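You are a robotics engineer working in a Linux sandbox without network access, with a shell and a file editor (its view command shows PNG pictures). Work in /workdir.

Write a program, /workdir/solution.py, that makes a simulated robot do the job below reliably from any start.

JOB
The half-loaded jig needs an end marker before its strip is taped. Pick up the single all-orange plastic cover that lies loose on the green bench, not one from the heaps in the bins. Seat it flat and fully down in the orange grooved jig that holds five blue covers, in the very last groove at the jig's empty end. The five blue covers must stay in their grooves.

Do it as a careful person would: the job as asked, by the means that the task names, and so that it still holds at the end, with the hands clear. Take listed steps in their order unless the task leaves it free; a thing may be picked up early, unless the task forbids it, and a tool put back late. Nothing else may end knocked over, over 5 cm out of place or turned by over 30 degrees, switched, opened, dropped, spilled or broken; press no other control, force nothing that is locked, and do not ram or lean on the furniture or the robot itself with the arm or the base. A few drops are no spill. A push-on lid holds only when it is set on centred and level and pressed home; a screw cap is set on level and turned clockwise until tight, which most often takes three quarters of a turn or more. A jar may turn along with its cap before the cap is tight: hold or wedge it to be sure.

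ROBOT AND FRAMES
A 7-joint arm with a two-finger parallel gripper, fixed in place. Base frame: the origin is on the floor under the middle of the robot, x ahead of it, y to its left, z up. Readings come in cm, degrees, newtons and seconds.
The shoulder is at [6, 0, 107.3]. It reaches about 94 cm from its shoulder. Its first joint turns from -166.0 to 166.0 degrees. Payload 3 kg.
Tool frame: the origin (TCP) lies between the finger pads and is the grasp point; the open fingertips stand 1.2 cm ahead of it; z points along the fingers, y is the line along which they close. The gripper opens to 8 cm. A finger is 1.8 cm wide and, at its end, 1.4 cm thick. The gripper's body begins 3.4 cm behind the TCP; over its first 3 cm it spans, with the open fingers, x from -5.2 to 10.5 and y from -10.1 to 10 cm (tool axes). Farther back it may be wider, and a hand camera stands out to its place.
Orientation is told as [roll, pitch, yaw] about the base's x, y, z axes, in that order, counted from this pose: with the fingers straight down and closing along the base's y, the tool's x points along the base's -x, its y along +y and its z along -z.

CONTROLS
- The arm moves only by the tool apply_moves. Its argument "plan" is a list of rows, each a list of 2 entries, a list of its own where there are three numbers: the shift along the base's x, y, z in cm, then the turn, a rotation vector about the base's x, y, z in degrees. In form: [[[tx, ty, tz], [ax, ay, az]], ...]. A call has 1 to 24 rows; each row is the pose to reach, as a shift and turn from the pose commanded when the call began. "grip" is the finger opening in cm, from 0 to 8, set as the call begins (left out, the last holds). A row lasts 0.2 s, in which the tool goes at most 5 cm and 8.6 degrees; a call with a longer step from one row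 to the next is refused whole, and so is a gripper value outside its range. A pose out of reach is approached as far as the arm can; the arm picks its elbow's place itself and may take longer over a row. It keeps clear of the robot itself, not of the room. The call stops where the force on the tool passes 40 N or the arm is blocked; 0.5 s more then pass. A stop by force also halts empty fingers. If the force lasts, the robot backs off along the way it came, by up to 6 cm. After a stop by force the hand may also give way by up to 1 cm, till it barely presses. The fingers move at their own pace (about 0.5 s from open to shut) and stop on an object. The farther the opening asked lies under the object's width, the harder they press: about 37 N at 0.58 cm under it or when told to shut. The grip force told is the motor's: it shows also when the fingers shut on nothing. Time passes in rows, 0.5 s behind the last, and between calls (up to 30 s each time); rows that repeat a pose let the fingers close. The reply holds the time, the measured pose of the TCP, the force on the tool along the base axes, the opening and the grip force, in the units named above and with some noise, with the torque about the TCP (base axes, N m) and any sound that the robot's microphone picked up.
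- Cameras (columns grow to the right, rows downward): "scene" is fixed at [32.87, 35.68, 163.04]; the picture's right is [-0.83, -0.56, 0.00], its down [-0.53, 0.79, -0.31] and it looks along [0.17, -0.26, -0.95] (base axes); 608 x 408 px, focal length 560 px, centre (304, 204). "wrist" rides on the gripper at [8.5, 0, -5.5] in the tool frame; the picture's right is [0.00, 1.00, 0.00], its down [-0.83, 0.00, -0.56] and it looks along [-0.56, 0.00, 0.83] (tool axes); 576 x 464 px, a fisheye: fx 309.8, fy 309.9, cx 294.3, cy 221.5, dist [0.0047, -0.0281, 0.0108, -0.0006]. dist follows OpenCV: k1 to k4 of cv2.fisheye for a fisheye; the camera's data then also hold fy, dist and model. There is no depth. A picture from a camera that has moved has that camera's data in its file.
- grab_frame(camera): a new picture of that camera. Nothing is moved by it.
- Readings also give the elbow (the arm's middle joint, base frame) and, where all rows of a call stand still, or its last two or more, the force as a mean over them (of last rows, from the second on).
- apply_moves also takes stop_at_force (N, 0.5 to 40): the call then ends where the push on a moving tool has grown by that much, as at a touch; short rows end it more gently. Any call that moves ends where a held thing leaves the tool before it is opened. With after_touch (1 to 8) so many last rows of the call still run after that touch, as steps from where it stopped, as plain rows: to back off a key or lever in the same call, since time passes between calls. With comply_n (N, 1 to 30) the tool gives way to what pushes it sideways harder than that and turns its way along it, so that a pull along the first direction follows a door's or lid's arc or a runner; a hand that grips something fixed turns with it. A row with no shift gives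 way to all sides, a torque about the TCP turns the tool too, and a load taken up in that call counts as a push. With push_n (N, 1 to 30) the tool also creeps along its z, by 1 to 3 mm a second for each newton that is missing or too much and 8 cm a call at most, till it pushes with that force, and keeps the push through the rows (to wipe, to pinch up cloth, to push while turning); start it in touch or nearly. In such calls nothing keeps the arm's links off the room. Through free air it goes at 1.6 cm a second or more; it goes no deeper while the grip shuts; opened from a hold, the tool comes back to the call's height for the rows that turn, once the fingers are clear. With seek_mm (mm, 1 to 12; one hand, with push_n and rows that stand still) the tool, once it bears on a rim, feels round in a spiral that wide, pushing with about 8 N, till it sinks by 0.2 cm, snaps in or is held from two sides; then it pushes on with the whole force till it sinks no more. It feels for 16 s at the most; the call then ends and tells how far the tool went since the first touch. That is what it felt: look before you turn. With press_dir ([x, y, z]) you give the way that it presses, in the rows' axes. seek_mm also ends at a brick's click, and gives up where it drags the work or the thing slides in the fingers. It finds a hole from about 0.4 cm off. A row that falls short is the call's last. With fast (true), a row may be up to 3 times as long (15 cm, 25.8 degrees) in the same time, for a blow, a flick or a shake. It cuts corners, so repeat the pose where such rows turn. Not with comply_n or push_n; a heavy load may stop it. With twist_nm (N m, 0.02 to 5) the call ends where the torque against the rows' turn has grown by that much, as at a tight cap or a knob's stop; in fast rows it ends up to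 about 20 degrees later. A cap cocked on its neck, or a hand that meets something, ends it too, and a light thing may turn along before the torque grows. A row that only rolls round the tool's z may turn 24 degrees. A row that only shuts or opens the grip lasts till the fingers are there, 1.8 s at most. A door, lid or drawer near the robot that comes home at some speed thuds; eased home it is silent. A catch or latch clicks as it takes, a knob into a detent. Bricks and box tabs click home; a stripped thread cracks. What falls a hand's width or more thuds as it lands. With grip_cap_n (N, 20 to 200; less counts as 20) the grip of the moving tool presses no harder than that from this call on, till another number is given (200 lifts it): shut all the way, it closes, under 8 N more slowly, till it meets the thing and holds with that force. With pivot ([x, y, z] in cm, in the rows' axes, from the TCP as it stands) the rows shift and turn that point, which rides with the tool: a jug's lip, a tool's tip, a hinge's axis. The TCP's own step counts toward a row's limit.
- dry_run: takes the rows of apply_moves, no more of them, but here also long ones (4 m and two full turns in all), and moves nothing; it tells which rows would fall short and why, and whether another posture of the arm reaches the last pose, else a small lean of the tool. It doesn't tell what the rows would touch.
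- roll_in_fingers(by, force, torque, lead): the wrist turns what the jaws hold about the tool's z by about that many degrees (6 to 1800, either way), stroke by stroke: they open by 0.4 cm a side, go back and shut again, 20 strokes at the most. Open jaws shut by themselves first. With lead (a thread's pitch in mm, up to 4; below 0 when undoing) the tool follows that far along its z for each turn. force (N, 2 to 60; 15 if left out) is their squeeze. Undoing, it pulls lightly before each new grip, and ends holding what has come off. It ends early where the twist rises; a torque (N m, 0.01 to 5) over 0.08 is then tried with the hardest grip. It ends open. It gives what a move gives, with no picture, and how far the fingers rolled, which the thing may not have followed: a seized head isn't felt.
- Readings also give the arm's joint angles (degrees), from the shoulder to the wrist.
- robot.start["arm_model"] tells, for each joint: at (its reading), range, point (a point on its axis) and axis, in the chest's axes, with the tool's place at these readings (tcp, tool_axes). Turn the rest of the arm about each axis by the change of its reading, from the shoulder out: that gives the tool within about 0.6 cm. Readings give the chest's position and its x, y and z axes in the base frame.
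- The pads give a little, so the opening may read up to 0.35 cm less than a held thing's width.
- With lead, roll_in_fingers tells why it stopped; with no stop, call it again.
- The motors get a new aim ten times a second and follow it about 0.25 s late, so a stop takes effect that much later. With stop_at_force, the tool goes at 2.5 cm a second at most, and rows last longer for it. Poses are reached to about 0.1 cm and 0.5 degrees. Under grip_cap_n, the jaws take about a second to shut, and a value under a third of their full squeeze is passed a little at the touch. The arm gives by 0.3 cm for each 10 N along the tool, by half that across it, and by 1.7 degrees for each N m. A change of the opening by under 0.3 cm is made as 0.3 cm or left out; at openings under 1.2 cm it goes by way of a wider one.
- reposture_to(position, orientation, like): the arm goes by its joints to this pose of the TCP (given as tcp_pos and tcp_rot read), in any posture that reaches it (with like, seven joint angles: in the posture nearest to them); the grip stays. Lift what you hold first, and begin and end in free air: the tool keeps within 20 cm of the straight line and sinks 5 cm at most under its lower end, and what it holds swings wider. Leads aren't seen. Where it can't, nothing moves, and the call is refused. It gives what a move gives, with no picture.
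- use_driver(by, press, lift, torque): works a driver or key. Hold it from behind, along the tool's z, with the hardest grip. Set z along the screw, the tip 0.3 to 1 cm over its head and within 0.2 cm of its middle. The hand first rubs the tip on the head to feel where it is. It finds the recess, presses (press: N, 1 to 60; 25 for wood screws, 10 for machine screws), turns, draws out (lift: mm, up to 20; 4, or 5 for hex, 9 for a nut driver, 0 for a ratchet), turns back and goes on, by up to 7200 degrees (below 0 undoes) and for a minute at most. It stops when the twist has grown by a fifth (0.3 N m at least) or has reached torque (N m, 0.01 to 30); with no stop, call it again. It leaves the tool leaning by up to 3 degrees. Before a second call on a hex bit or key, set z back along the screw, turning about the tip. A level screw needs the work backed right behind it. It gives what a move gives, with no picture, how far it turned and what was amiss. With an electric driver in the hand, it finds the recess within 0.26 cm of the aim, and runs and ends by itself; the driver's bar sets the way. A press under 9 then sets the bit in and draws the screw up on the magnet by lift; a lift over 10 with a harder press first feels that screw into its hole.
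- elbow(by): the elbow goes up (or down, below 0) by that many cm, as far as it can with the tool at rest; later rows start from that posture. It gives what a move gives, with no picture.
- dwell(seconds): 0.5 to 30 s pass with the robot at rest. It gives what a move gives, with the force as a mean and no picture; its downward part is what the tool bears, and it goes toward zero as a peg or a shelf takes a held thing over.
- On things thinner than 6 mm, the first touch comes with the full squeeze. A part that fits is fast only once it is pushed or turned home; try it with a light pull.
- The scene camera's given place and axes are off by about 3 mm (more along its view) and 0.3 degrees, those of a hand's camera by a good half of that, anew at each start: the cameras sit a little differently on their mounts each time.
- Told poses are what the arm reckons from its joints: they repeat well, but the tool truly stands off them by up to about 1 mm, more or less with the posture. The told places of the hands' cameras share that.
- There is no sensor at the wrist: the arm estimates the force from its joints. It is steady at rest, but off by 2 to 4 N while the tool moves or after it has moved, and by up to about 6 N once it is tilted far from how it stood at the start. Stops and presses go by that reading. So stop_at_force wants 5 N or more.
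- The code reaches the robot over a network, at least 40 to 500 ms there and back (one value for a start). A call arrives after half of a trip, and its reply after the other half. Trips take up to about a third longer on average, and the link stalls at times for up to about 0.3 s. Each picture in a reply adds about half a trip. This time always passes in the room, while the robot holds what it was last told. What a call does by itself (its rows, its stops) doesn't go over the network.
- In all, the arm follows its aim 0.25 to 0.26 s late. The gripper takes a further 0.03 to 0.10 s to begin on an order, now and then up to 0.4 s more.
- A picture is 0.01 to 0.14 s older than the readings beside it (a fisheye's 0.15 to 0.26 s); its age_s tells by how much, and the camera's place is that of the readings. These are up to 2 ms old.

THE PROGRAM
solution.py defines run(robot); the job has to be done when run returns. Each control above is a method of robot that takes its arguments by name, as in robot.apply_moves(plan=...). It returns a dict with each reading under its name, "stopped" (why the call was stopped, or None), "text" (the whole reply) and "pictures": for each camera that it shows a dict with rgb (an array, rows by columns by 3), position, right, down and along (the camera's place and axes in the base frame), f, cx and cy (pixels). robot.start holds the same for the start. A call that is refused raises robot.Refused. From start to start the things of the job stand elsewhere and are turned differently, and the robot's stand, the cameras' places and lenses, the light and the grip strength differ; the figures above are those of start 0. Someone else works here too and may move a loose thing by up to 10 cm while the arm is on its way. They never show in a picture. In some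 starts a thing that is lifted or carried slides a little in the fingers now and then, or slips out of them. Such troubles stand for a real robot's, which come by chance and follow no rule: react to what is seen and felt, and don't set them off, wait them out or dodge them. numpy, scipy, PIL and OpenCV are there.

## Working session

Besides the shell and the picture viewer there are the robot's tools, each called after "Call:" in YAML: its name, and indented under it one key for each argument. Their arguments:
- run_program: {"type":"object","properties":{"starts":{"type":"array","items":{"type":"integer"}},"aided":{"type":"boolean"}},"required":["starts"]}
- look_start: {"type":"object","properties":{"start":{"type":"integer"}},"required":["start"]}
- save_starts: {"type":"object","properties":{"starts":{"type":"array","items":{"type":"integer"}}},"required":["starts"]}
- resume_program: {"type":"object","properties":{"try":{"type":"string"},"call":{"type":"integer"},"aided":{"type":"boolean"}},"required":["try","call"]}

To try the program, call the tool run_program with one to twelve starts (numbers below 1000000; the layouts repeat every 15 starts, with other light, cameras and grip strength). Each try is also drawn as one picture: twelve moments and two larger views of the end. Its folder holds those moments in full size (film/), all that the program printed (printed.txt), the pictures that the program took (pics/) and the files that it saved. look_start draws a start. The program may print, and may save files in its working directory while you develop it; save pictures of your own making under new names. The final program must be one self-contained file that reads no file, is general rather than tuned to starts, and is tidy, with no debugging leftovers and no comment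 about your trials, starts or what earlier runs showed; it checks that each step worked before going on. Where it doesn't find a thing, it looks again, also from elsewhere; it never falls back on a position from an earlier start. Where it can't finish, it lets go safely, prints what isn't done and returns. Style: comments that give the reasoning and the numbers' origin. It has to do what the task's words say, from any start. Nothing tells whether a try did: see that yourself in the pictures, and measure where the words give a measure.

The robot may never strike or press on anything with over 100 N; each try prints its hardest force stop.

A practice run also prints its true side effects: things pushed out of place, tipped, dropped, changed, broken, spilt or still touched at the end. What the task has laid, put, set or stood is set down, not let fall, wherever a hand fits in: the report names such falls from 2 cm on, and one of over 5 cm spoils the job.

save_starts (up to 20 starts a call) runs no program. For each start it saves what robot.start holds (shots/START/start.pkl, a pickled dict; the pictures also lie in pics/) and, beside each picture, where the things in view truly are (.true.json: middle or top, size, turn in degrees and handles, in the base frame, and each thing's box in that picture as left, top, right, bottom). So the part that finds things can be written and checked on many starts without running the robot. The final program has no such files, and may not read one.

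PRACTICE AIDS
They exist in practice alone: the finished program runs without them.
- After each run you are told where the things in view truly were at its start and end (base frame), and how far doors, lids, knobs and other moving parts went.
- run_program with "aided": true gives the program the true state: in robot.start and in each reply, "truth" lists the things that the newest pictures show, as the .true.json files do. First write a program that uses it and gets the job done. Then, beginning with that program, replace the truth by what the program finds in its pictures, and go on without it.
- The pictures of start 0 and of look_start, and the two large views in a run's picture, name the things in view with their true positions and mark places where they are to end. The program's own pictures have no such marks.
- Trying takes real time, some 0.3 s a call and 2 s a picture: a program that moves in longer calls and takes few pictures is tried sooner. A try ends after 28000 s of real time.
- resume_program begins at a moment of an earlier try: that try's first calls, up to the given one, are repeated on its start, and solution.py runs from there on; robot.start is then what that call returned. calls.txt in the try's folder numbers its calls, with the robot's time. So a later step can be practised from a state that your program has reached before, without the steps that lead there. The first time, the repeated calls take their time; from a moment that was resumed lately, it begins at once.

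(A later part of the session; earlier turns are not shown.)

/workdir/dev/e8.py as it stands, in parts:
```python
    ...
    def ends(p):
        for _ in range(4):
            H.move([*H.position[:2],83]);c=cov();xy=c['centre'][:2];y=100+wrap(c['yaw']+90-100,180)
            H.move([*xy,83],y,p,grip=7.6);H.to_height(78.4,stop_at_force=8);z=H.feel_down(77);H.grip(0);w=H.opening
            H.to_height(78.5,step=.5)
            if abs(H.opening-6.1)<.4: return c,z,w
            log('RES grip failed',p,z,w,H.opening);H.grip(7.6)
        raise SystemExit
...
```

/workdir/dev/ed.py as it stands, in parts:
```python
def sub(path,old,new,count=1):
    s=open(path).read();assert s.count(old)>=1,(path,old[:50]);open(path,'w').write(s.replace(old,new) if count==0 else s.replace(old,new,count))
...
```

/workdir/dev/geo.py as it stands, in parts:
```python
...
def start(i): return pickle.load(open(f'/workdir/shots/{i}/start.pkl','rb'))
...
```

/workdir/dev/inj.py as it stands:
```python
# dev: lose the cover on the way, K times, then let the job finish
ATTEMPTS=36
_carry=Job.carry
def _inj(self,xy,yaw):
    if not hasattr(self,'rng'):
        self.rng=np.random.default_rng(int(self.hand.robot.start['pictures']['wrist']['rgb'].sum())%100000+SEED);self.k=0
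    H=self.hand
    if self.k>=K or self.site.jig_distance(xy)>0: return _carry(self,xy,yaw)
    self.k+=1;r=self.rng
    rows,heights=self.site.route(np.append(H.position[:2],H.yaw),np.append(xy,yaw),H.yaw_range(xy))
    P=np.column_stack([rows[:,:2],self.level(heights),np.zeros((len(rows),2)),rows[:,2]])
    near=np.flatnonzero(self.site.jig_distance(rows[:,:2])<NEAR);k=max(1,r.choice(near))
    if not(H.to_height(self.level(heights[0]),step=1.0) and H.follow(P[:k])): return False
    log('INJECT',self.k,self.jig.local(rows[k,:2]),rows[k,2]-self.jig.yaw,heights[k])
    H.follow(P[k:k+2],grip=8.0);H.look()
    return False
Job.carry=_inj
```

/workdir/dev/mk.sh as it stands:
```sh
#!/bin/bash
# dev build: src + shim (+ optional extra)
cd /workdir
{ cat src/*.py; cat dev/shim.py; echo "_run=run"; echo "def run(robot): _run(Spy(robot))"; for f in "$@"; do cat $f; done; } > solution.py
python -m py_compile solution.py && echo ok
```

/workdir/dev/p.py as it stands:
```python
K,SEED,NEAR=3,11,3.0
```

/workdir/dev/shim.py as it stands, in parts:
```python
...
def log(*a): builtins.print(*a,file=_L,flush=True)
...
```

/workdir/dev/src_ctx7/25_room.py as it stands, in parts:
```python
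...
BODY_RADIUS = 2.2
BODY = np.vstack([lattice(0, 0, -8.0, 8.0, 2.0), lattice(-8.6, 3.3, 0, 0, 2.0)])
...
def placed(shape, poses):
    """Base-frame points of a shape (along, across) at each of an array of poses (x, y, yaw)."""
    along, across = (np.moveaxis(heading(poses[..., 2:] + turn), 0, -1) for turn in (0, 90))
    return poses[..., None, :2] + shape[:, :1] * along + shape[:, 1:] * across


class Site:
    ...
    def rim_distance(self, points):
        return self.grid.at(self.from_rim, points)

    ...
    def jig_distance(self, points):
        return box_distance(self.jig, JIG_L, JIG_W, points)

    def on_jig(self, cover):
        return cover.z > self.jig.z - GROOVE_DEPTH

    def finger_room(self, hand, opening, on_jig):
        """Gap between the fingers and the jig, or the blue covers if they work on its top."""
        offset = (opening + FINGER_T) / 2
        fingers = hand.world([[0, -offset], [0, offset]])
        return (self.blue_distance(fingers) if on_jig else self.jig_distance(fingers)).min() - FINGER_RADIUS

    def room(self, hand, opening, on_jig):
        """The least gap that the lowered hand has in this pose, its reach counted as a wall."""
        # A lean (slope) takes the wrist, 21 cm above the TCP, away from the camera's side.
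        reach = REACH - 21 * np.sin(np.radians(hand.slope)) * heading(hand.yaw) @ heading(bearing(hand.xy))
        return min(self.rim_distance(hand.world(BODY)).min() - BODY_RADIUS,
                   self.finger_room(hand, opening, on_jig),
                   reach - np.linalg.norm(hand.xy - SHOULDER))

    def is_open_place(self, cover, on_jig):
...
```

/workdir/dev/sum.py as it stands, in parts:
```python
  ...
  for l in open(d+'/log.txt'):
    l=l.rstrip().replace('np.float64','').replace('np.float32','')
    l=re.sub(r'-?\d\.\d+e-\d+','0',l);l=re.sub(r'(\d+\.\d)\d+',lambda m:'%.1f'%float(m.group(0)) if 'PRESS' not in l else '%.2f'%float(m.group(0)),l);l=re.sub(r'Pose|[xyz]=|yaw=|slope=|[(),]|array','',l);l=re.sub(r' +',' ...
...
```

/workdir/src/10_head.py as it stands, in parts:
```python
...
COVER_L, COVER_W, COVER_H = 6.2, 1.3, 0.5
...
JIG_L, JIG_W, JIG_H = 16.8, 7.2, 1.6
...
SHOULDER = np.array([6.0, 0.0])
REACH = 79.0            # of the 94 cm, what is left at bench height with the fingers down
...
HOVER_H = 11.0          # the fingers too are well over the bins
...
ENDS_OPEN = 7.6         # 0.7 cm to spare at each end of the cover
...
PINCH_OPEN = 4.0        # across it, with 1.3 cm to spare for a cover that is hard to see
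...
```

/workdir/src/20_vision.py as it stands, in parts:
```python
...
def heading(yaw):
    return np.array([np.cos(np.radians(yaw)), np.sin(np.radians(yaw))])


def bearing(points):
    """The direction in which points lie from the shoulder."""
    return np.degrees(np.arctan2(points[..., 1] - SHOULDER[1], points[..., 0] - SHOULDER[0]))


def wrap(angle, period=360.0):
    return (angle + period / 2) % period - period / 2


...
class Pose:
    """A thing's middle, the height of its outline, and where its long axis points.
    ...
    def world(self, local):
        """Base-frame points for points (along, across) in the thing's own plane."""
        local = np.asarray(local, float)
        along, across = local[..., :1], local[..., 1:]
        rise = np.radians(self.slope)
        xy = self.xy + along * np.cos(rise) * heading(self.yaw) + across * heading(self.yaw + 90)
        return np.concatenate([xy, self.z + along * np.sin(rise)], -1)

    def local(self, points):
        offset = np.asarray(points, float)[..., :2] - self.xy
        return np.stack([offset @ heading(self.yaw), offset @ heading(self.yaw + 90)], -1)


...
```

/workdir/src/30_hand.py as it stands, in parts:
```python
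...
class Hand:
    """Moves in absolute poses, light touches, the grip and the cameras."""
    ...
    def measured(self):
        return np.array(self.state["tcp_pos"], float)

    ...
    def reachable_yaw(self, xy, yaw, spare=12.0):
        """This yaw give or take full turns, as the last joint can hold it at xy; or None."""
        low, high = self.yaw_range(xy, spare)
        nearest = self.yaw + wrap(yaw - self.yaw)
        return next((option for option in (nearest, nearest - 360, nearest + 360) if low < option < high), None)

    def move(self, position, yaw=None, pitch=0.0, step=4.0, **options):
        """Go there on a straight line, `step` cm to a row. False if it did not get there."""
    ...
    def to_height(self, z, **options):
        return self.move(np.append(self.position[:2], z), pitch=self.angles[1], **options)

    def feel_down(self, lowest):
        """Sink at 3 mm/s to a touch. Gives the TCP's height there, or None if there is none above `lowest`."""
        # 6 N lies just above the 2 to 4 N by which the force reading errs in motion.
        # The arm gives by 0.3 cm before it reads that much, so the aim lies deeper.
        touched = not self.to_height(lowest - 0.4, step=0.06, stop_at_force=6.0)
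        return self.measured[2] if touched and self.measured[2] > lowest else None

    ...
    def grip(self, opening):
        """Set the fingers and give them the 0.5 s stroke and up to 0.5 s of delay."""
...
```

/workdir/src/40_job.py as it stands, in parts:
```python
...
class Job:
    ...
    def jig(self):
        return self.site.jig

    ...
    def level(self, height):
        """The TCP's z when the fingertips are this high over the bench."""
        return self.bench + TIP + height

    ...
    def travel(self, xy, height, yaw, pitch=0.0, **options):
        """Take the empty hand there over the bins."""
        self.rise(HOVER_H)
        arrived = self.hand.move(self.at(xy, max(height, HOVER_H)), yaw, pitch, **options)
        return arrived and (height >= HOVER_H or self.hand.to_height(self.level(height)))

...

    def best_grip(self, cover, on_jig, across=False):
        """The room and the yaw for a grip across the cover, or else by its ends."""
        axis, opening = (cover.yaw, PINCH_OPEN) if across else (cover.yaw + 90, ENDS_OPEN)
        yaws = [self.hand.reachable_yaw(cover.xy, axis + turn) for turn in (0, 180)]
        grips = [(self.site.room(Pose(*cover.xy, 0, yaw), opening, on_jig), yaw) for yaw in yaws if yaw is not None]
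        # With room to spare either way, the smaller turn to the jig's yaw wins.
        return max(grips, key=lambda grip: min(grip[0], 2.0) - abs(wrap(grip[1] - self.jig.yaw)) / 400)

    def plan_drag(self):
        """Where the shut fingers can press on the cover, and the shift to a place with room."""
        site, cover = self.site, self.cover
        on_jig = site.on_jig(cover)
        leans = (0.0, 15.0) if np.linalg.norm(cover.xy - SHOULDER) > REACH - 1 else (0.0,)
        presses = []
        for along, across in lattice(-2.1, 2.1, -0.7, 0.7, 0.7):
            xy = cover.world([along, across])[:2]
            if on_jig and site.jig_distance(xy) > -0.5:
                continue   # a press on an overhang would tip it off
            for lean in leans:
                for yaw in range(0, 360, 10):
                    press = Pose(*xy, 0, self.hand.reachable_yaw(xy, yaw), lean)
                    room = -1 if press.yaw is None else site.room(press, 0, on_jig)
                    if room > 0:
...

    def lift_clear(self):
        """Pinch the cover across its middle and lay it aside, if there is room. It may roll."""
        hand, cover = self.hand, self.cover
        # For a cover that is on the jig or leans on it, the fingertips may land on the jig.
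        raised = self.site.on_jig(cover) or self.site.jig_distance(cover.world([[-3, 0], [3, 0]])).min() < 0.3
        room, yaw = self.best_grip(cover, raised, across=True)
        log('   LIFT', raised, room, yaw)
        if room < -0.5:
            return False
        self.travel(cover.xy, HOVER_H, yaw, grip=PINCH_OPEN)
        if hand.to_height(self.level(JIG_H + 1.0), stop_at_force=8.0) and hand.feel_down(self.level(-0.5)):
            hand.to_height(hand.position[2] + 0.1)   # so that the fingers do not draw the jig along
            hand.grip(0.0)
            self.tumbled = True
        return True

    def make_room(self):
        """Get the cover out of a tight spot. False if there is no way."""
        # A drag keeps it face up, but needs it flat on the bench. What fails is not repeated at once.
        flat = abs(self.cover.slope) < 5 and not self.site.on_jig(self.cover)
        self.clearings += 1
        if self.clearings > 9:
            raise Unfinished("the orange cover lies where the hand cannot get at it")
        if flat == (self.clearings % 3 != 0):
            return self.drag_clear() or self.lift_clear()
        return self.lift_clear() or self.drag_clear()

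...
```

View /workdir/runs/044_start53/film.png

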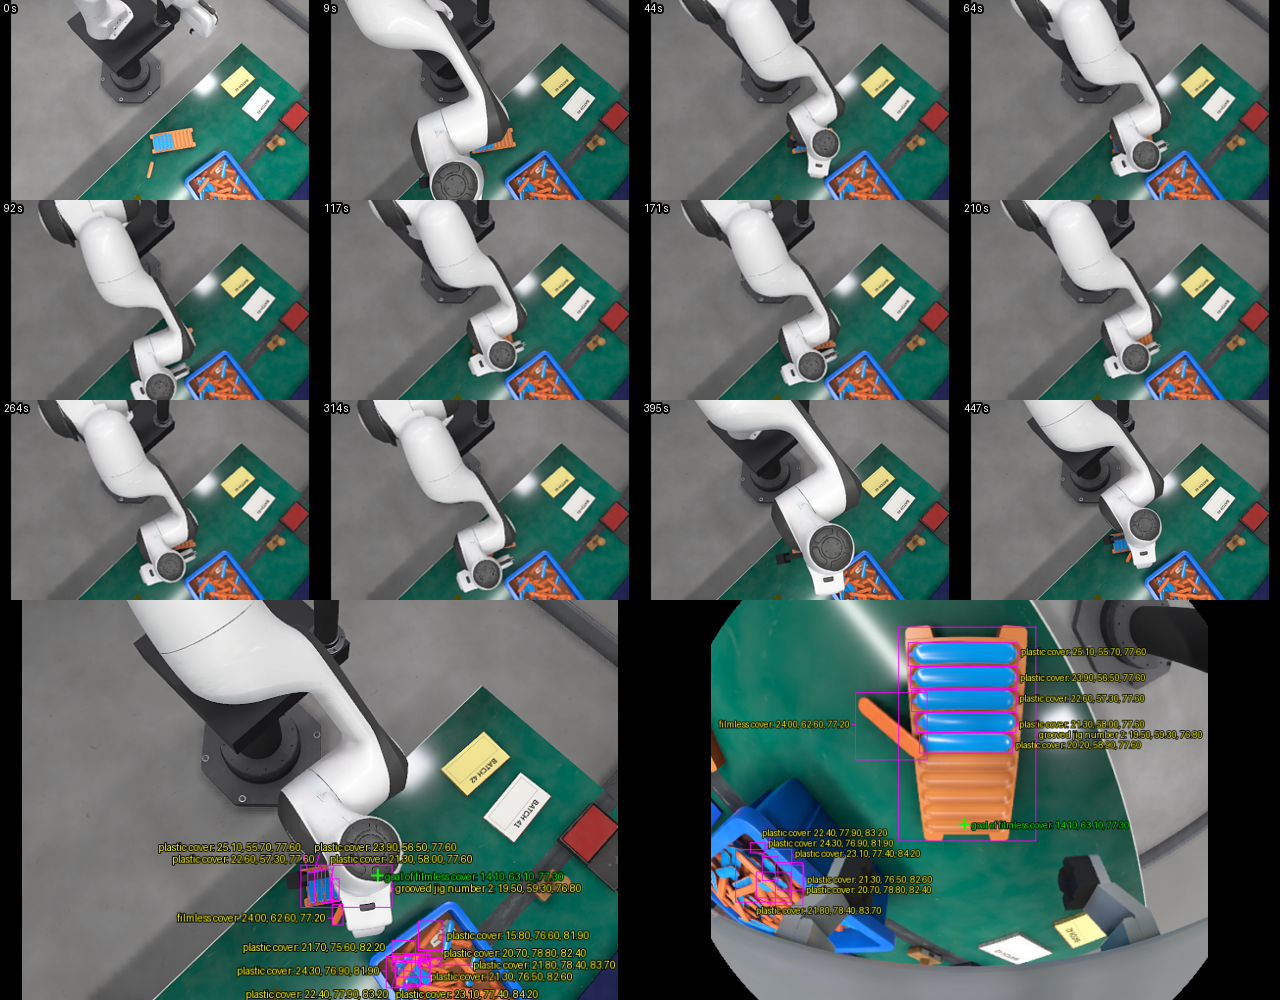

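```bash
cd /workdir; grep -v '^   cover\|^   jig' runs/044_start53/log.txt | sed 's/np.float64//g; s/J \[[^]]*\]//' | cut -c1-170 | sed -n '/\[40\]/,/\[58\]/p'; echo; grep -v '^   cover\|^   jig' runs/044_start58/log.txt | sed 's/np.float64//g; s/J \[[^]]*\]//' | cut -c1-170 | sed -n '/\[135\]/,/\[145\]/p'; grep -l 'push_n' dev/*.py; grep -l "pickle.load" dev/*.py; grep -n "arm_model" dev/*.py | head
```

```text
  [40] look wrist T [21.5, 64.0, 77.3] y-149 t24 z[75.8, 78.8] rel(4.9,-5.6)
   inspect Pose(x=(20.648203555669262), y=(63.78568483292442), z=(76.84287925363601), yaw=(28.583195572268767), slope=(-14.020151775992703)) [ 1.5523877 -4.4595751]
ATTEMPT Pose(x=(20.648203555669262), y=(63.78568483292442), z=(76.84287925363601), yaw=(28.583195572268767), slope=(-14.020151775992703)) on_jig False room -4.29253180859
   LIFT True -1.0035418958105675 208.58319557226878
   DRAG (Pose(x=(22.437329107548607), y=(64.7604671371023), z=0, yaw=(70.0), slope=0.0), array([10.,  1.]))
  [41] t=57 [13.92, 62.97, 88.21] [0.0, 0.2, 145.4] F [-0.8, 0.5, 1.6] w 7.97 0.0  {}  []
  [42] t=60 [22.43, 64.76, 88.27] [0.0, 0.3, 69.9] F [-0.3, -0.3, 1.8] w 0.0 17.9  {'grip': 0.0}  []
  [43] t=64 [22.45, 64.78, 79.83] [0.0, 0.2, 70.0] F [0.5, 1.5, 0.0] w 0.0 17.9  {'stop_at_force': 8.0}  []
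  [44] t=68 [22.46, 64.74, 78.82] [0.0, 0.3, 70.0] F [-0.2, -1.0, 1.9] w 0.0 18.6  {'stop_at_force': 6.0}  []
  [45] t=71 [22.48, 64.83, 78.69] [0.1, 0.3, 70.0] F [-0.1, 0.1, 1.3] w 0.0 18.2  {'stop_at_force': 6.0} stopped in row 8: the force on the tool changed by as much a []
  [46] t=72 [22.46, 64.8, 78.68] [0.0, 0.2, 69.9] F [1.8, 1.6, 2.9] w 0.0 18.6  {}  []
  [47] t=77 [24.97, 64.99, 78.57] [0.0, 0.3, 70.0] F [1.4, 0.5, -0.4] w 0.0 18.1  {}  []
  [48] t=82 [27.58, 65.31, 78.58] [0.0, 0.3, 70.0] F [0.7, 0.3, 2.0] w 0.0 18.2  {}  []
  [49] t=86 [30.18, 65.55, 78.55] [0.0, 0.3, 70.0] F [-0.9, 1.0, 1.0] w 0.0 18.7  {}  []
  [50] t=91 [32.41, 65.8, 78.56] [0.0, 0.3, 70.0] F [0.0, -1.0, 1.9] w 0.0 18.4  {}  []
  [51] t=92 [32.4, 65.8, 80.54] [0.0, 0.3, 70.0] F [0.6, 0.2, -0.3] w 0.0 17.7  {}  []
  [52] t=93 [32.38, 65.79, 88.23] [0.0, 0.2, 70.0] F [-0.5, -1.5, 1.7] w 0.0 18.1  {}  []
  [53] t=96 [30.59, 64.79, 102.17] [-0.1, -0.1, 145.5] F [1.1, -1.4, 2.3] w 7.94 0.1  {'grip': 8.0}  []
  [54] look wrist T [22.2, 63.4, 77.3] y-151 t24 z[75.8, 78.8] rel(4.8,-6.5)
  [55] look scene T [22.2, 63.4, 77.3] y-151 t24 z[75.8, 78.8] rel(4.8,-6.5)
  [56] t=100 [13.84, 63.0, 88.23] [-0.1, 0.0, 145.5] F [0.6, -1.1, 0.0] w 7.94 0.1  {'grip': 8.0}  []
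  [57] t=101 [13.9, 63.03, 81.53] [-0.1, 0.0, 145.5] F [0.5, -0.6, 1.1] w 7.94 0.0  {}  []
  [58] look wrist T [22.2, 63.4, 77.3] y-151 t24 z[75.8, 78.8] rel(4.8,-6.5)

  [135] look wrist T [15.0, 69.3, 77.5] y35 t27 z[75.8, 79.2] rel(4.3,-4.2)
   inspect Pose(x=(14.317470038300794), y=(69.45914379670614), z=(77.04869329988134), yaw=(27.328849807357862), slope=(-14.528495036896024)) [ 3.17001791 -3.98134447]
ATTEMPT Pose(x=(14.317470038300794), y=(69.45914379670614), z=(77.04869329988134), yaw=(27.328849807357862), slope=(-14.528495036896024)) on_jig False room -4.24302444004
   LIFT True -0.3494661895324025 207.32884980735787
  [136] t=255 [9.0, 68.17, 88.23] [0.0, -0.2, 145.9] F [0.0, -1.6, -0.5] w 7.99 0.1  {}  []
  [137] t=258 [14.22, 69.46, 88.19] [0.0, -0.3, -152.5] F [-0.4, -0.4, 0.7] w 4.0 0.1  {'grip': 4.0}  []
  [138] t=262 [14.22, 69.62, 80.58] [-0.8, 0.0, -152.5] F [0.1, -1.2, 0.1] w 4.0 0.1  {'stop_at_force': 8.0} stopped in row 4: the force on the tool changed by as much a 
  [139] t=263 [14.24, 69.61, 88.23] [0.3, -0.1, -152.6] F [0.6, -1.1, -0.2] w 4.0 0.1  {}  []
  [140] t=266 [14.21, 69.6, 102.2] [0.3, -0.2, 145.5] F [-0.3, -1.1, -0.4] w 7.99 0.1  {'grip': 8.0}  []
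  [141] look wrist T [15.0, 69.3, 77.5] y35 t27 z[75.8, 79.2] rel(4.3,-4.2)
  [142] look scene T [15.0, 69.3, 77.5] y35 t27 z[75.8, 79.2] rel(4.3,-4.2)
  [143] t=268 [9.02, 68.34, 88.2] [0.3, -0.2, 145.6] F [0.8, -1.2, 1.0] w 7.99 0.1  {'grip': 8.0}  []
  [144] t=270 [9.13, 68.27, 81.51] [0.3, -0.2, 145.6] F [1.4, -0.4, 0.6] w 7.99 0.0  {}  []
  [145] look wrist T [15.0, 69.3, 77.5] y35 t27 z[75.8, 79.2] rel(4.3,-4.2)
dev/f1.py
dev/geo.py
dev/jt.py
dev/k1.py
dev/k2.py
dev/k3.py
dev/k4.py
dev/m1.py
dev/m4.py
dev/mont.py
dev/r2.py
dev/r3.py
dev/r4.py
dev/r5.py
dev/r6.py
dev/t3.py
dev/v1.py
dev/v2.py
dev/v3.py
dev/v5.py
dev/v6.py
dev/v7.py
dev/v8.py
dev/v4.py:25:m=geo.start(0)['arm_model']
```

```bash
cd /workdir; cp -r src dev/src_ctx8; cat > dev/lean.py <<'E'
# dev: drop the cover on the jig's long edge, K times, then let the job finish
ATTEMPTS=36
_carry=Job.carry
def _inj(self,xy,yaw):
    if not hasattr(self,'rng'):
        self.rng=np.random.default_rng(int(self.hand.robot.start['pictures']['wrist']['rgb'].sum())%100000+SEED);self.k=0
    H=self.hand
    if self.k>=K or self.site.jig_distance(xy)>0: return _carry(self,xy,yaw)
    self.k+=1;r=self.rng
    for _ in range(200):
        spot=self.jig.world([r.uniform(-3,4),SIDE*r.uniform(2.0,4.0)])[:2];y=yaw+r.uniform(-30,10)
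        if self.site.rim_distance(placed(BODY,np.array([*spot,y]))).min()-BODY_RADIUS>0.6: break
    if not _carry(self,spot,y): return False
    H.to_height(self.level(2.3))
    log('INJECT',self.k,self.jig.local(spot),y-self.jig.yaw)
    H.grip(8.0)
    return False
Job.carry=_inj
E
cat > dev/w1.py <<'E'
def _wipe(self,xy):
    while (rest:=np.linalg.norm(xy-self.position[:2]))>0.3:
        goal=self.position[:2]+(xy-self.position[:2])*min(1,2.9/rest)
        self.move(np.append(goal,self.position[2]),pitch=self.angles[1],step=0.13,push_n=PUSH)
        if self.state['stopped']: break
        self.position=np.append(goal,self.measured[2])
    self.to_height(self.position[2]+2.0,step=1.0)
Hand.wipe=_wipe
PUSH=5.0
E
echo 'K,SEED,NEAR=1,11,3.0' > dev/p.py; bash dev/mk.sh dev/inj.py dev/p.py dev/w1.py
```

```text
ok
```

Call:
run_program:
  starts: [53,58]
  aided: true

```text
start 53: the program ran to its end; ended at 202 s after 103 calls; force stops 1, the hardest at 40 N; side effects: none; picture: runs/045_start53/film.png
truly, at the start (base frame, cm): filmless cover middle [33.2, 61.2, 76.2], turned -148.0 degrees; tenth groove of jig 2 top [14.1, 63.1, 77.3], turned 55.0 degrees; batch ticket pad middle [-17.0, 61.0, 76.4], turned -3.0 degrees; plastic cover middle [20.3, 59.1, 77.6], turned 55.0 degrees; plastic cover middle [21.3, 58.0, 77.6], turned 55.0 degrees
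truly, at the end (base frame, cm): filmless cover middle [14.1, 63.2, 77.6], turned -125.0 degrees; tenth groove of jig 2 top [14.1, 63.2, 77.3], turned 55.0 degrees; plastic cover middle [20.3, 59.2, 77.6], turned 55.0 degrees; plastic cover middle [23.1, 77.4, 84.2], turned 8.0 degrees; plastic cover middle [21.3, 58.1, 77.6], turned 55.0 degrees; plastic cover middle [21.7, 75.6, 82.2], turned -173.0 degrees; plastic cover middle [21.3, 76.5, 82.6], turned 137.0 degrees; plastic cover middle [22.7, 57.4, 77.6], turned 55.0 degrees; plastic cover middle [15.8, 76.6, 81.9], turned -176.0 degrees; grooved jig number 2 middle [19.6, 59.4, 76.8], turned 55.0 degrees; plastic cover middle [21.8, 78.4, 83.7], turned -95.0 degrees; plastic cover middle [23.9, 56.6, 77.6], turned 55.0 degrees; plastic cover middle [22.4, 77.9, 83.2], turned -66.0 degrees; plastic cover middle [25.1, 55.7, 77.6], turned 55.0 degrees; plastic cover middle [24.3, 76.9, 81.9], turned -96.0 degrees; plastic cover middle [13.9, 79.0, 82.4], turned 31.0 degrees
Done: the orange cover is seated in the last groove, the five blue ones are in theirs.

start 58: the program ran to its end; ended at 114 s after 78 calls; force stops 0; side effects: none; picture: runs/045_start58/film.png
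truly, at the start (base frame, cm): filmless cover middle [28.9, 63.0, 76.2], turned 105.0 degrees; tenth groove of jig 2 top [9.1, 68.1, 77.3], turned 55.0 degrees; plastic cover middle [20.1, 60.7, 77.6], turned 55.0 degrees; plastic cover middle [18.9, 61.5, 77.6], turned 55.0 degrees; plastic cover middle [17.7, 62.3, 77.6], turned 55.0 degrees; plastic cover middle [16.3, 63.0, 77.6], turned 55.0 degrees; plastic cover middle [15.3, 64.1, 77.6], turned 55.0 degrees; grooved jig number 2 middle [14.6, 64.3, 76.8], turned 55.0 degrees; plastic cover middle [16.7, 80.6, 82.2], turned -173.0 degrees; plastic cover middle [16.3, 81.5, 82.6], turned 137.0 degrees; plastic cover middle [18.1, 82.4, 84.2], turned 8.0 degrees; plastic cover middle [19.3, 81.9, 81.9], turned -96.0 degrees; plastic cover middle [17.4, 82.9, 83.2], turned -66.0 degrees; plastic cover middle [16.8, 83.4, 83.7], turned -95.0 degrees; plastic cover middle [20.2, 83.3, 82.9], turned -128.0 degrees; plastic cover middle [15.7, 83.8, 82.4], turned 148.0 degrees
truly, at the end (base frame, cm): filmless cover middle [9.2, 68.3, 77.6], turned 55.0 degrees; tenth groove of jig 2 top [9.1, 68.1, 77.3], turned 55.0 degrees; plastic cover middle [15.3, 64.1, 77.6], turned 55.0 degrees; plastic cover middle [18.1, 82.4, 84.2], turned 8.0 degrees; plastic cover middle [16.3, 63.0, 77.6], turned 55.0 degrees; plastic cover middle [16.7, 80.6, 82.2], turned -173.0 degrees; plastic cover middle [16.3, 81.5, 82.6], turned 137.0 degrees; plastic cover middle [17.7, 62.3, 77.6], turned 55.0 degrees; plastic cover middle [10.8, 81.6, 81.9], turned -176.0 degrees; grooved jig number 2 middle [14.6, 64.4, 76.8], turned 55.0 degrees; plastic cover middle [16.8, 83.4, 83.7], turned -95.0 degrees; plastic cover middle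 [18.9, 61.5, 77.6], turned 55.0 degrees; plastic cover middle [17.4, 82.9, 83.2], turned -66.0 degrees; plastic cover middle [20.1, 60.7, 77.6], turned 55.0 degrees; plastic cover middle [19.3, 81.9, 81.9], turned -96.0 degrees; plastic cover middle [8.9, 84.0, 82.4], turned 31.0 degrees
Done: the orange cover is seated in the last groove, the five blue ones are in theirs.
```

```bash
cd /workdir; python dev/sum.py runs/045_*; for r in runs/045_*; do grep -h -A12 'DRAG' $r/log.txt | sed 's/np.float64//g; s/J \[[^]]*\]//' | cut -c1-190 | head -14; done
```

```text
== runs/045_start53

[7] 33.1 61.1 76.0 -148.3 0.0  room 0.5 121.7 | T [33.2 61.2 76.2] y-148 t0 rel9.4-16.7 ;
INJECT 1 [ 1.9 -2.3] -13.3 2.3 ;
[31] 20.4 63.1 76.9 41.9 -13.8  room -4.1 131.9 | T [20.6 62.7 77.8] y-146 t0 rel3.3-5.6 ; LIFT True -1.1 221.9 ; DRAG [11. 2.] ; [39] t=74 [29.0 65.7 77.2 stopped in row 13: the force on the tool passed its li
[44] 20.7 63.7 76.4 147.1 0.0  room -0.4 57.1 | T [20.5 63.9 76.3] y147 t23 rel4.2-4.9 ; DRAG [5. 0.] ;
[54] 21.8 63.2 76.4 146.4 0.0  room -0.2 56.4 | T [21.9 63.5 76.2] y146 t0 rel4.7-6.2 ; LIFT False -2.8 146.4 ; DRAG [3. 1.] ;
[64] 23.8 64.1 76.4 145.9 0.0  room 1.7 55.9 | T [23.9 64.3 76.2] y146 t0 rel6.5-7.5 ; ROUTE [1.0 1.0 1.0 1.0 1.3 2.3 2.3 2.3 2.3 2.3 2.3 2.3 2.3  ; PRESS 1.62 0.22
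Done: the orange cover is seated in the last groove, the five blue ones are in theirs.
== runs/045_start58

[7] 29.0 63.0 76.3 104.8 0.0  room 5.2 194.8 | T [28.9 63.0 76.2] y105 t0 rel7.2-19.1 ;MOVED ;
[16] 33.4 58.7 76.3 103.1 0.0  room 7.7 193.1 | T [33.4 58.7 76.2] y103 t0 rel6.2-25.3 ; [31] t=45 [24.1 70.5 78.2 stopped in row 17: the held thing left the tool; the command [] ;
[36] 24.8 69.9 76.4 176.4 0.0  room 2.4 86.4 | T [24.6 69.9 76.2] y-4 t0 rel10.4-11.7 ; ROUTE [1.0 1.3 2.3 2.3 2.3 2.3 2.3 2.3 2.3 2.3 2.3] ; [53] t=77 [8.9 68.2 79.5 stopped in row 8: the held thing left the t
Done: the orange cover is seated in the last groove, the five blue ones are in theirs.
   DRAG (Pose(x=(21.918407262695414), y=(64.45591526433135), z=0, yaw=(80.0), slope=0.0), array([11.,  2.]))
  [32] t=46 [13.84, 62.96, 88.2] [-0.1, -0.2, 145.7] F [0.8, 0.6, 1.1] w 7.97 0.0  {}  []
  [33] t=48 [21.9, 64.44, 88.25] [0.0, 0.0, 80.2] F [0.5, 0.7, 0.9] w 0.0 18.1  {'grip': 0.0}  []
  [34] t=53 [21.94, 64.45, 79.85] [0.0, 0.0, 80.3] F [-0.8, 1.0, 2.1] w 0.0 18.0  {'stop_at_force': 8.0}  []
  [35] t=57 [21.95, 64.47, 78.86] [0.0, 0.0, 80.3] F [1.7, 0.1, 1.2] w 0.0 17.4  {'stop_at_force': 6.0}  []
  [36] t=59 [21.97, 64.54, 78.52] [0.0, 0.0, 80.3] F [0.5, 2.2, 3.0] w 0.0 18.2  {'stop_at_force': 6.0} stopped in row 9: the force on the tool changed by as much a []
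  [37] t=65 [24.62, 64.98, 77.22] [0.1, 0.0, 80.3] F [-3.6, -0.5, 4.9] w 0.0 18.5  {'push_n': 5.0}  []
  [38] t=70 [27.5, 65.46, 77.21] [0.1, 0.0, 80.3] F [-2.4, 0.2, 5.1] w 0.0 17.7  {'push_n': 5.0}  []
  [39] t=74 [29.02, 65.7, 77.24] [0.1, 0.0, 80.1] F [0.4, 0.8, 0.7] w 0.04 0.9  {'push_n': 5.0} stopped in row 13: the force on the tool passed its limit at []
  [40] t=75 [28.91, 65.75, 79.24] [0.1, 0.0, 80.1] F [0.4, 0.3, 0.5] w 0.0 0.1  {}  []
  [41] t=76 [28.92, 65.76, 88.27] [0.1, 0.0, 80.2] F [1.0, 0.6, 0.7] w 0.0 0.1  {}  []
  [42] t=79 [31.31, 65.11, 102.24] [0.1, -0.2, 145.7] F [0.1, -0.5, 1.2] w 7.97 0.1  {'grip': 8.0}  []
  [43] look wrist T [20.5, 63.9, 76.3] y147 t23 z[75.9, 76.8] rel(4.2,-4.9)
--
```

```bash
cd /workdir; cat dev/ed.py; cat > dev/e.py <<'E'
from ed import *
sub(R,'''    def room(self, hand, opening, on_jig):
        """The least gap that the lowered hand has in this pose, its reach counted as a wall."""
        # A lean (slope) takes the wrist, 21 cm above the TCP, away from the camera's side.
        reach = REACH - 21 * np.sin(np.radians(hand.slope)) * heading(hand.yaw) @ heading(bearing(hand.xy))
        return min(self.rim_distance(hand.world(BODY)).min() - BODY_RADIUS,
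                   self.finger_room(hand, opening, on_jig),
                   reach - np.linalg.norm(hand.xy - SHOULDER))
''','''    def body_room(self, hand):
        """Gap between the lowered hand's body and the bins, its reach counted as a wall."""
        # A lean (slope) takes the wrist, 21 cm above the TCP, away from the camera's side.
        reach = REACH - 21 * np.sin(np.radians(hand.slope)) * heading(hand.yaw) @ heading(bearing(hand.xy))
        return min(self.rim_distance(hand.world(BODY)).min() - BODY_RADIUS, reach - np.linalg.norm(hand.xy - SHOULDER))

    def room(self, hand, opening, on_jig):
        return min(self.body_room(hand), self.finger_room(hand, opening, on_jig))
''')
sub(J,'''    def best_grip(self, cover, on_jig, across=False):
        """The room and the yaw for a grip across the cover, or else by its ends."""
        axis, opening = (cover.yaw, PINCH_OPEN) if across else (cover.yaw + 90, ENDS_OPEN)
        yaws = [self.hand.reachable_yaw(cover.xy, axis + turn) for turn in (0, 180)]
        grips = [(self.site.room(Pose(*cover.xy, 0, yaw), opening, on_jig), yaw) for yaw in yaws if yaw is not None]
''','''    def best_grip(self, cover, on_jig):
        """The room and the yaw for a grip by the cover's ends."""
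        yaws = [self.hand.reachable_yaw(cover.xy, cover.yaw + turn) for turn in (90, 270)]
        grips = [(self.site.room(Pose(*cover.xy, 0, yaw), ENDS_OPEN, on_jig), yaw) for yaw in yaws if yaw is not None]
''')
s=open(J).read()
a=s.index('    def lift_clear(self):');b=s.index('    def make_room(self):')
s=s[:a]+'''    def plan_pinch(self):
        """The hand's pose for a pinch across the cover's middle, or None if there is no room."""
        site, cover = self.site, self.cover
        # Where the cover is on the jig or leans on it, the fingertips may land on whatever is there.
        raised = site.on_jig(cover) or site.jig_distance(cover.world([[-3, 0], [3, 0]])).min() < 0.3
        best, best_score = None, -np.inf
        # Fingers that come askew turn it straight, but on the jig that could push a blue cover out.
        for skew in (0,) if site.on_jig(cover) else (0, -15, 15, -30, 30):
            for turn in (0, 180):
                pinch = Pose(*cover.xy, 0, self.hand.reachable_yaw(cover.xy, cover.yaw + turn + skew))
                if pinch.yaw is None:
                    continue
                room = site.body_room(pinch) if raised else site.room(pinch, PINCH_OPEN, False)
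                score = min(room, 1.0) - abs(skew) / 40
                if room > -0.5 and score > best_score:
                    best, best_score = pinch, score
        return best

    def lift_clear(self):
        """Pinch the cover across its middle, to lay it aside, if there is room. It may roll."""
        hand, pinch = self.hand, self.plan_pinch()
        log('   LIFT', pinch and round(wrap(pinch.yaw - self.cover.yaw, 180)), pinch and self.site.body_room(pinch))
        if pinch is None:
            return False
        self.travel(pinch.xy, HOVER_H, pinch.yaw, grip=PINCH_OPEN)
        if hand.to_height(self.level(JIG_H + 1.0), stop_at_force=8.0) and hand.feel_down(self.level(-0.5)):
            # Lifted a little, the fingers draw neither the jig along nor a blue cover, which stands 0.2 cm proud.
            by_blue = min(self.site.finger_room(pinch, opening, True) for opening in (0, PINCH_OPEN)) < -0.3
            hand.to_height(max(hand.position[2] + 0.1, self.level(JIG_H + 0.35 if by_blue else 0)))
            hand.grip(0.0)
            self.tumbled = True
        return True

'''+s[b:]
open(J,'w').write(s)
E
cd dev && python e.py; cd ..; echo 'K,SEED,SIDE=3,1,-1' > dev/p.py; bash dev/mk.sh dev/lean.py dev/p.py
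```

```text
def sub(path,old,new,count=1):
    s=open(path).read();assert s.count(old)>=1,(path,old[:50]);open(path,'w').write(s.replace(old,new) if count==0 else s.replace(old,new,count))
def between(path,a,b,new):
    s=open(path).read();i=s.index(a);j=s.index(b,i) if b else len(s);open(path,'w').write(s[:i]+new+s[j:])
H,V,R,A,J=['/workdir/src/%s.py'%n for n in ('10_head','20_vision','25_room','30_hand','40_job')]
ok
```

```bash
cd /workdir; cat > dev/e.py <<'E'
from ed import *
sub(J,'''        # Where the cover is on the jig or leans on it, the fingertips may land on whatever is there.
        raised = site.on_jig(cover) or site.jig_distance(cover.world([[-3, 0], [3, 0]])).min() < 0.3
''','''        on_jig = site.on_jig(cover)
        # One that leans on the jig sticks up over it, so the fingertips may land on whatever is there.
        leaning = not on_jig and site.jig_distance(cover.world([[-3, 0], [3, 0]])).min() < 0.3
''')
sub(J,'(0,) if site.on_jig(cover) else','(0,) if on_jig else')
sub(J,'if raised else site.room(pinch, PINCH_OPEN, False)','if leaning else site.room(pinch, PINCH_OPEN, on_jig)')
sub(J,'for opening in (0, PINCH_OPEN)','for opening in (COVER_W, PINCH_OPEN)')
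E
cd dev && python e.py; cd ..; bash dev/mk.sh dev/lean.py dev/p.py
```

```text
ok
```

Call:
run_program:
  starts: [53,58,46,49]
  aided: true

```text
start 53: the program ran to its end; ended at 258 s after 152 calls; force stops 1, the hardest at 40 N; side effects: none; picture: runs/046_start53/film.png
truly, at the start (base frame, cm): filmless cover middle [33.2, 61.2, 76.2], turned -148.0 degrees; tenth groove of jig 2 top [14.1, 63.1, 77.3], turned 55.0 degrees; batch ticket pad middle [-17.0, 61.0, 76.4], turned -3.0 degrees; plastic cover middle [20.3, 59.1, 77.6], turned 55.0 degrees; plastic cover middle [21.3, 58.0, 77.6], turned 55.0 degrees
truly, at the end (base frame, cm): filmless cover middle [14.1, 63.2, 77.6], turned -124.0 degrees; tenth groove of jig 2 top [14.1, 63.1, 77.3], turned 55.0 degrees; plastic cover middle [20.2, 59.1, 77.6], turned 55.0 degrees; plastic cover middle [23.1, 77.4, 84.2], turned 8.0 degrees; plastic cover middle [21.3, 58.0, 77.6], turned 55.0 degrees; plastic cover middle [21.7, 75.6, 82.2], turned -173.0 degrees; plastic cover middle [21.3, 76.5, 82.6], turned 137.0 degrees; plastic cover middle [22.7, 57.3, 77.6], turned 56.0 degrees; grooved jig number 2 middle [19.6, 59.4, 76.8], turned 55.0 degrees; plastic cover middle [15.8, 76.6, 81.9], turned -176.0 degrees; plastic cover middle [21.8, 78.4, 83.7], turned -95.0 degrees; plastic cover middle [23.9, 56.5, 77.6], turned 55.0 degrees; plastic cover middle [22.4, 77.9, 83.2], turned -66.0 degrees; plastic cover middle [25.1, 55.7, 77.6], turned 55.0 degrees; plastic cover middle [24.3, 76.9, 81.9], turned -96.0 degrees; plastic cover middle [13.9, 79.0, 82.4], turned 31.0 degrees
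Done: the orange cover is seated in the last groove, the five blue ones are in theirs.

start 58: the program ran to its end; ended at 402 s after 223 calls; force stops 1, the hardest at 40 N; side effects: none; picture: runs/046_start58/film.png
truly, at the start (base frame, cm): filmless cover middle [28.9, 63.0, 76.2], turned 105.0 degrees; tenth groove of jig 2 top [9.1, 68.1, 77.3], turned 55.0 degrees; plastic cover middle [20.1, 60.7, 77.6], turned 55.0 degrees; plastic cover middle [18.9, 61.5, 77.6], turned 55.0 degrees; plastic cover middle [17.7, 62.3, 77.6], turned 55.0 degrees; plastic cover middle [16.3, 63.0, 77.6], turned 55.0 degrees; plastic cover middle [15.3, 64.1, 77.6], turned 55.0 degrees; grooved jig number 2 middle [14.6, 64.3, 76.8], turned 55.0 degrees; plastic cover middle [16.7, 80.6, 82.2], turned -173.0 degrees; plastic cover middle [16.3, 81.5, 82.6], turned 137.0 degrees; plastic cover middle [18.1, 82.4, 84.2], turned 8.0 degrees; plastic cover middle [19.3, 81.9, 81.9], turned -96.0 degrees; plastic cover middle [17.4, 82.9, 83.2], turned -66.0 degrees; plastic cover middle [16.8, 83.4, 83.7], turned -95.0 degrees; plastic cover middle [20.2, 83.3, 82.9], turned -128.0 degrees; plastic cover middle [15.7, 83.8, 82.4], turned 148.0 degrees
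truly, at the end (base frame, cm): filmless cover middle [9.0, 68.1, 77.6], turned 56.0 degrees; tenth groove of jig 2 top [9.0, 68.1, 77.3], turned 56.0 degrees; plastic cover middle [15.3, 64.1, 77.6], turned 56.0 degrees; plastic cover middle [18.1, 82.4, 84.2], turned 8.0 degrees; plastic cover middle [16.3, 63.0, 77.6], turned 56.0 degrees; plastic cover middle [16.7, 80.6, 82.2], turned -173.0 degrees; plastic cover middle [16.3, 81.5, 82.6], turned 137.0 degrees; plastic cover middle [17.7, 62.3, 77.6], turned 56.0 degrees; plastic cover middle [10.8, 81.6, 81.9], turned -176.0 degrees; grooved jig number 2 middle [14.5, 64.3, 76.8], turned 56.0 degrees; plastic cover middle [16.8, 83.5, 83.7], turned -95.0 degrees; plastic cover middle [18.9, 61.5, 77.6], turned 56.0 degrees; plastic cover middle [17.4, 83.0, 83.2], turned -66.0 degrees; plastic cover middle [20.1, 60.7, 77.6], turned 56.0 degrees; plastic cover middle [19.3, 81.9, 81.9], turned -96.0 degrees; plastic cover middle [8.9, 84.0, 82.4], turned 31.0 degrees
Done: the orange cover is seated in the last groove, the five blue ones are in theirs.

start 46: the program ran to its end; ended at 252 s after 156 calls; force stops 1, the hardest at 40 N; side effects: none; picture: runs/046_start46/film.png
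truly, at the start (base frame, cm): filmless cover middle [41.1, 65.8, 76.2], turned 140.0 degrees; tenth groove of jig 2 top [19.1, 68.1, 77.3], turned 55.0 degrees; plastic cover middle [30.1, 60.7, 77.6], turned 55.0 degrees; plastic cover middle [28.9, 61.5, 77.6], turned 55.0 degrees; plastic cover middle [27.7, 62.3, 77.6], turned 55.0 degrees; plastic cover middle [26.3, 63.0, 77.6], turned 55.0 degrees; plastic cover middle [25.3, 64.1, 77.6], turned 55.0 degrees; grooved jig number 2 middle [24.6, 64.3, 76.8], turned 55.0 degrees; plastic cover middle [26.7, 80.6, 82.2], turned -173.0 degrees; plastic cover middle [20.8, 81.6, 81.9], turned -176.0 degrees; plastic cover middle [26.3, 81.5, 82.6], turned 137.0 degrees; plastic cover middle [28.1, 82.4, 84.2], turned 8.0 degrees
truly, at the end (base frame, cm): filmless cover middle [19.0, 68.1, 77.6], turned 56.0 degrees; tenth groove of jig 2 top [19.1, 68.2, 77.3], turned 55.0 degrees; plastic cover middle [25.1, 63.8, 77.6], turned 55.0 degrees; plastic cover middle [28.1, 82.4, 84.2], turned 8.0 degrees; plastic cover middle [26.7, 80.6, 82.2], turned -173.0 degrees; plastic cover middle [27.6, 61.8, 78.1], turned 80.0 degrees; plastic cover middle [26.3, 63.0, 77.6], turned 55.0 degrees; plastic cover middle [26.3, 81.5, 82.6], turned 137.0 degrees; plastic cover middle [20.8, 81.6, 81.9], turned -176.0 degrees; grooved jig number 2 middle [24.6, 64.4, 76.8], turned 55.0 degrees; plastic cover middle [26.8, 83.4, 83.7], turned -95.0 degrees; plastic cover middle [27.4, 82.9, 83.2], turned -66.0 degrees; plastic cover middle [28.9, 61.5, 77.6], turned 56.0 degrees; plastic cover middle [30.1, 60.7, 77.6], turned 55.0 degrees; plastic cover middle [18.9, 84.0, 82.4], turned 31.0 degrees; plastic cover middle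 [29.3, 81.9, 81.9], turned -96.0 degrees
Not done: only 4 blue covers are seen in their grooves

start 49: the program ran to its end; ended at 313 s after 191 calls; force stops 1, the hardest at 40 N; side effects: none; picture: runs/046_start49/film.png
truly, at the start (base frame, cm): filmless cover middle [67.2, 19.5, 76.2], turned 143.0 degrees; tenth groove of jig 2 top [54.6, 34.7, 77.3], turned 11.0 degrees; batch ticket pad middle [31.1, 55.2, 76.4], turned -48.0 degrees; batch ticket pad middle [40.3, 62.9, 76.4], turned -41.0 degrees
truly, at the end (base frame, cm): filmless cover middle [54.6, 34.7, 77.6], turned -169.0 degrees; tenth groove of jig 2 top [54.6, 34.7, 77.3], turned 10.0 degrees; plastic cover middle [55.6, 27.4, 77.6], turned 11.0 degrees; plastic cover middle [56.1, 26.0, 77.6], turned 10.0 degrees; plastic cover middle [71.1, 38.4, 84.2], turned -37.0 degrees; plastic cover middle [68.8, 38.2, 82.2], turned 142.0 degrees; plastic cover middle [56.5, 24.5, 77.6], turned 10.0 degrees; plastic cover middle [69.2, 39.0, 82.6], turned 92.0 degrees; grooved jig number 2 middle [55.8, 28.2, 76.8], turned 10.0 degrees; plastic cover middle [65.3, 43.0, 81.9], turned 139.0 degrees; plastic cover middle [56.8, 23.1, 77.6], turned 10.0 degrees; plastic cover middle [70.9, 40.1, 83.7], turned -140.0 degrees; plastic cover middle [70.9, 39.3, 83.2], turned -111.0 degrees; plastic cover middle [57.1, 21.6, 77.6], turned 10.0 degrees; plastic cover middle [71.5, 37.2, 81.9], turned -141.0 degrees; plastic cover middle [70.4, 41.1, 82.4], turned 103.0 degrees
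Done: the orange cover is seated in the last groove, the five blue ones are in theirs.
```

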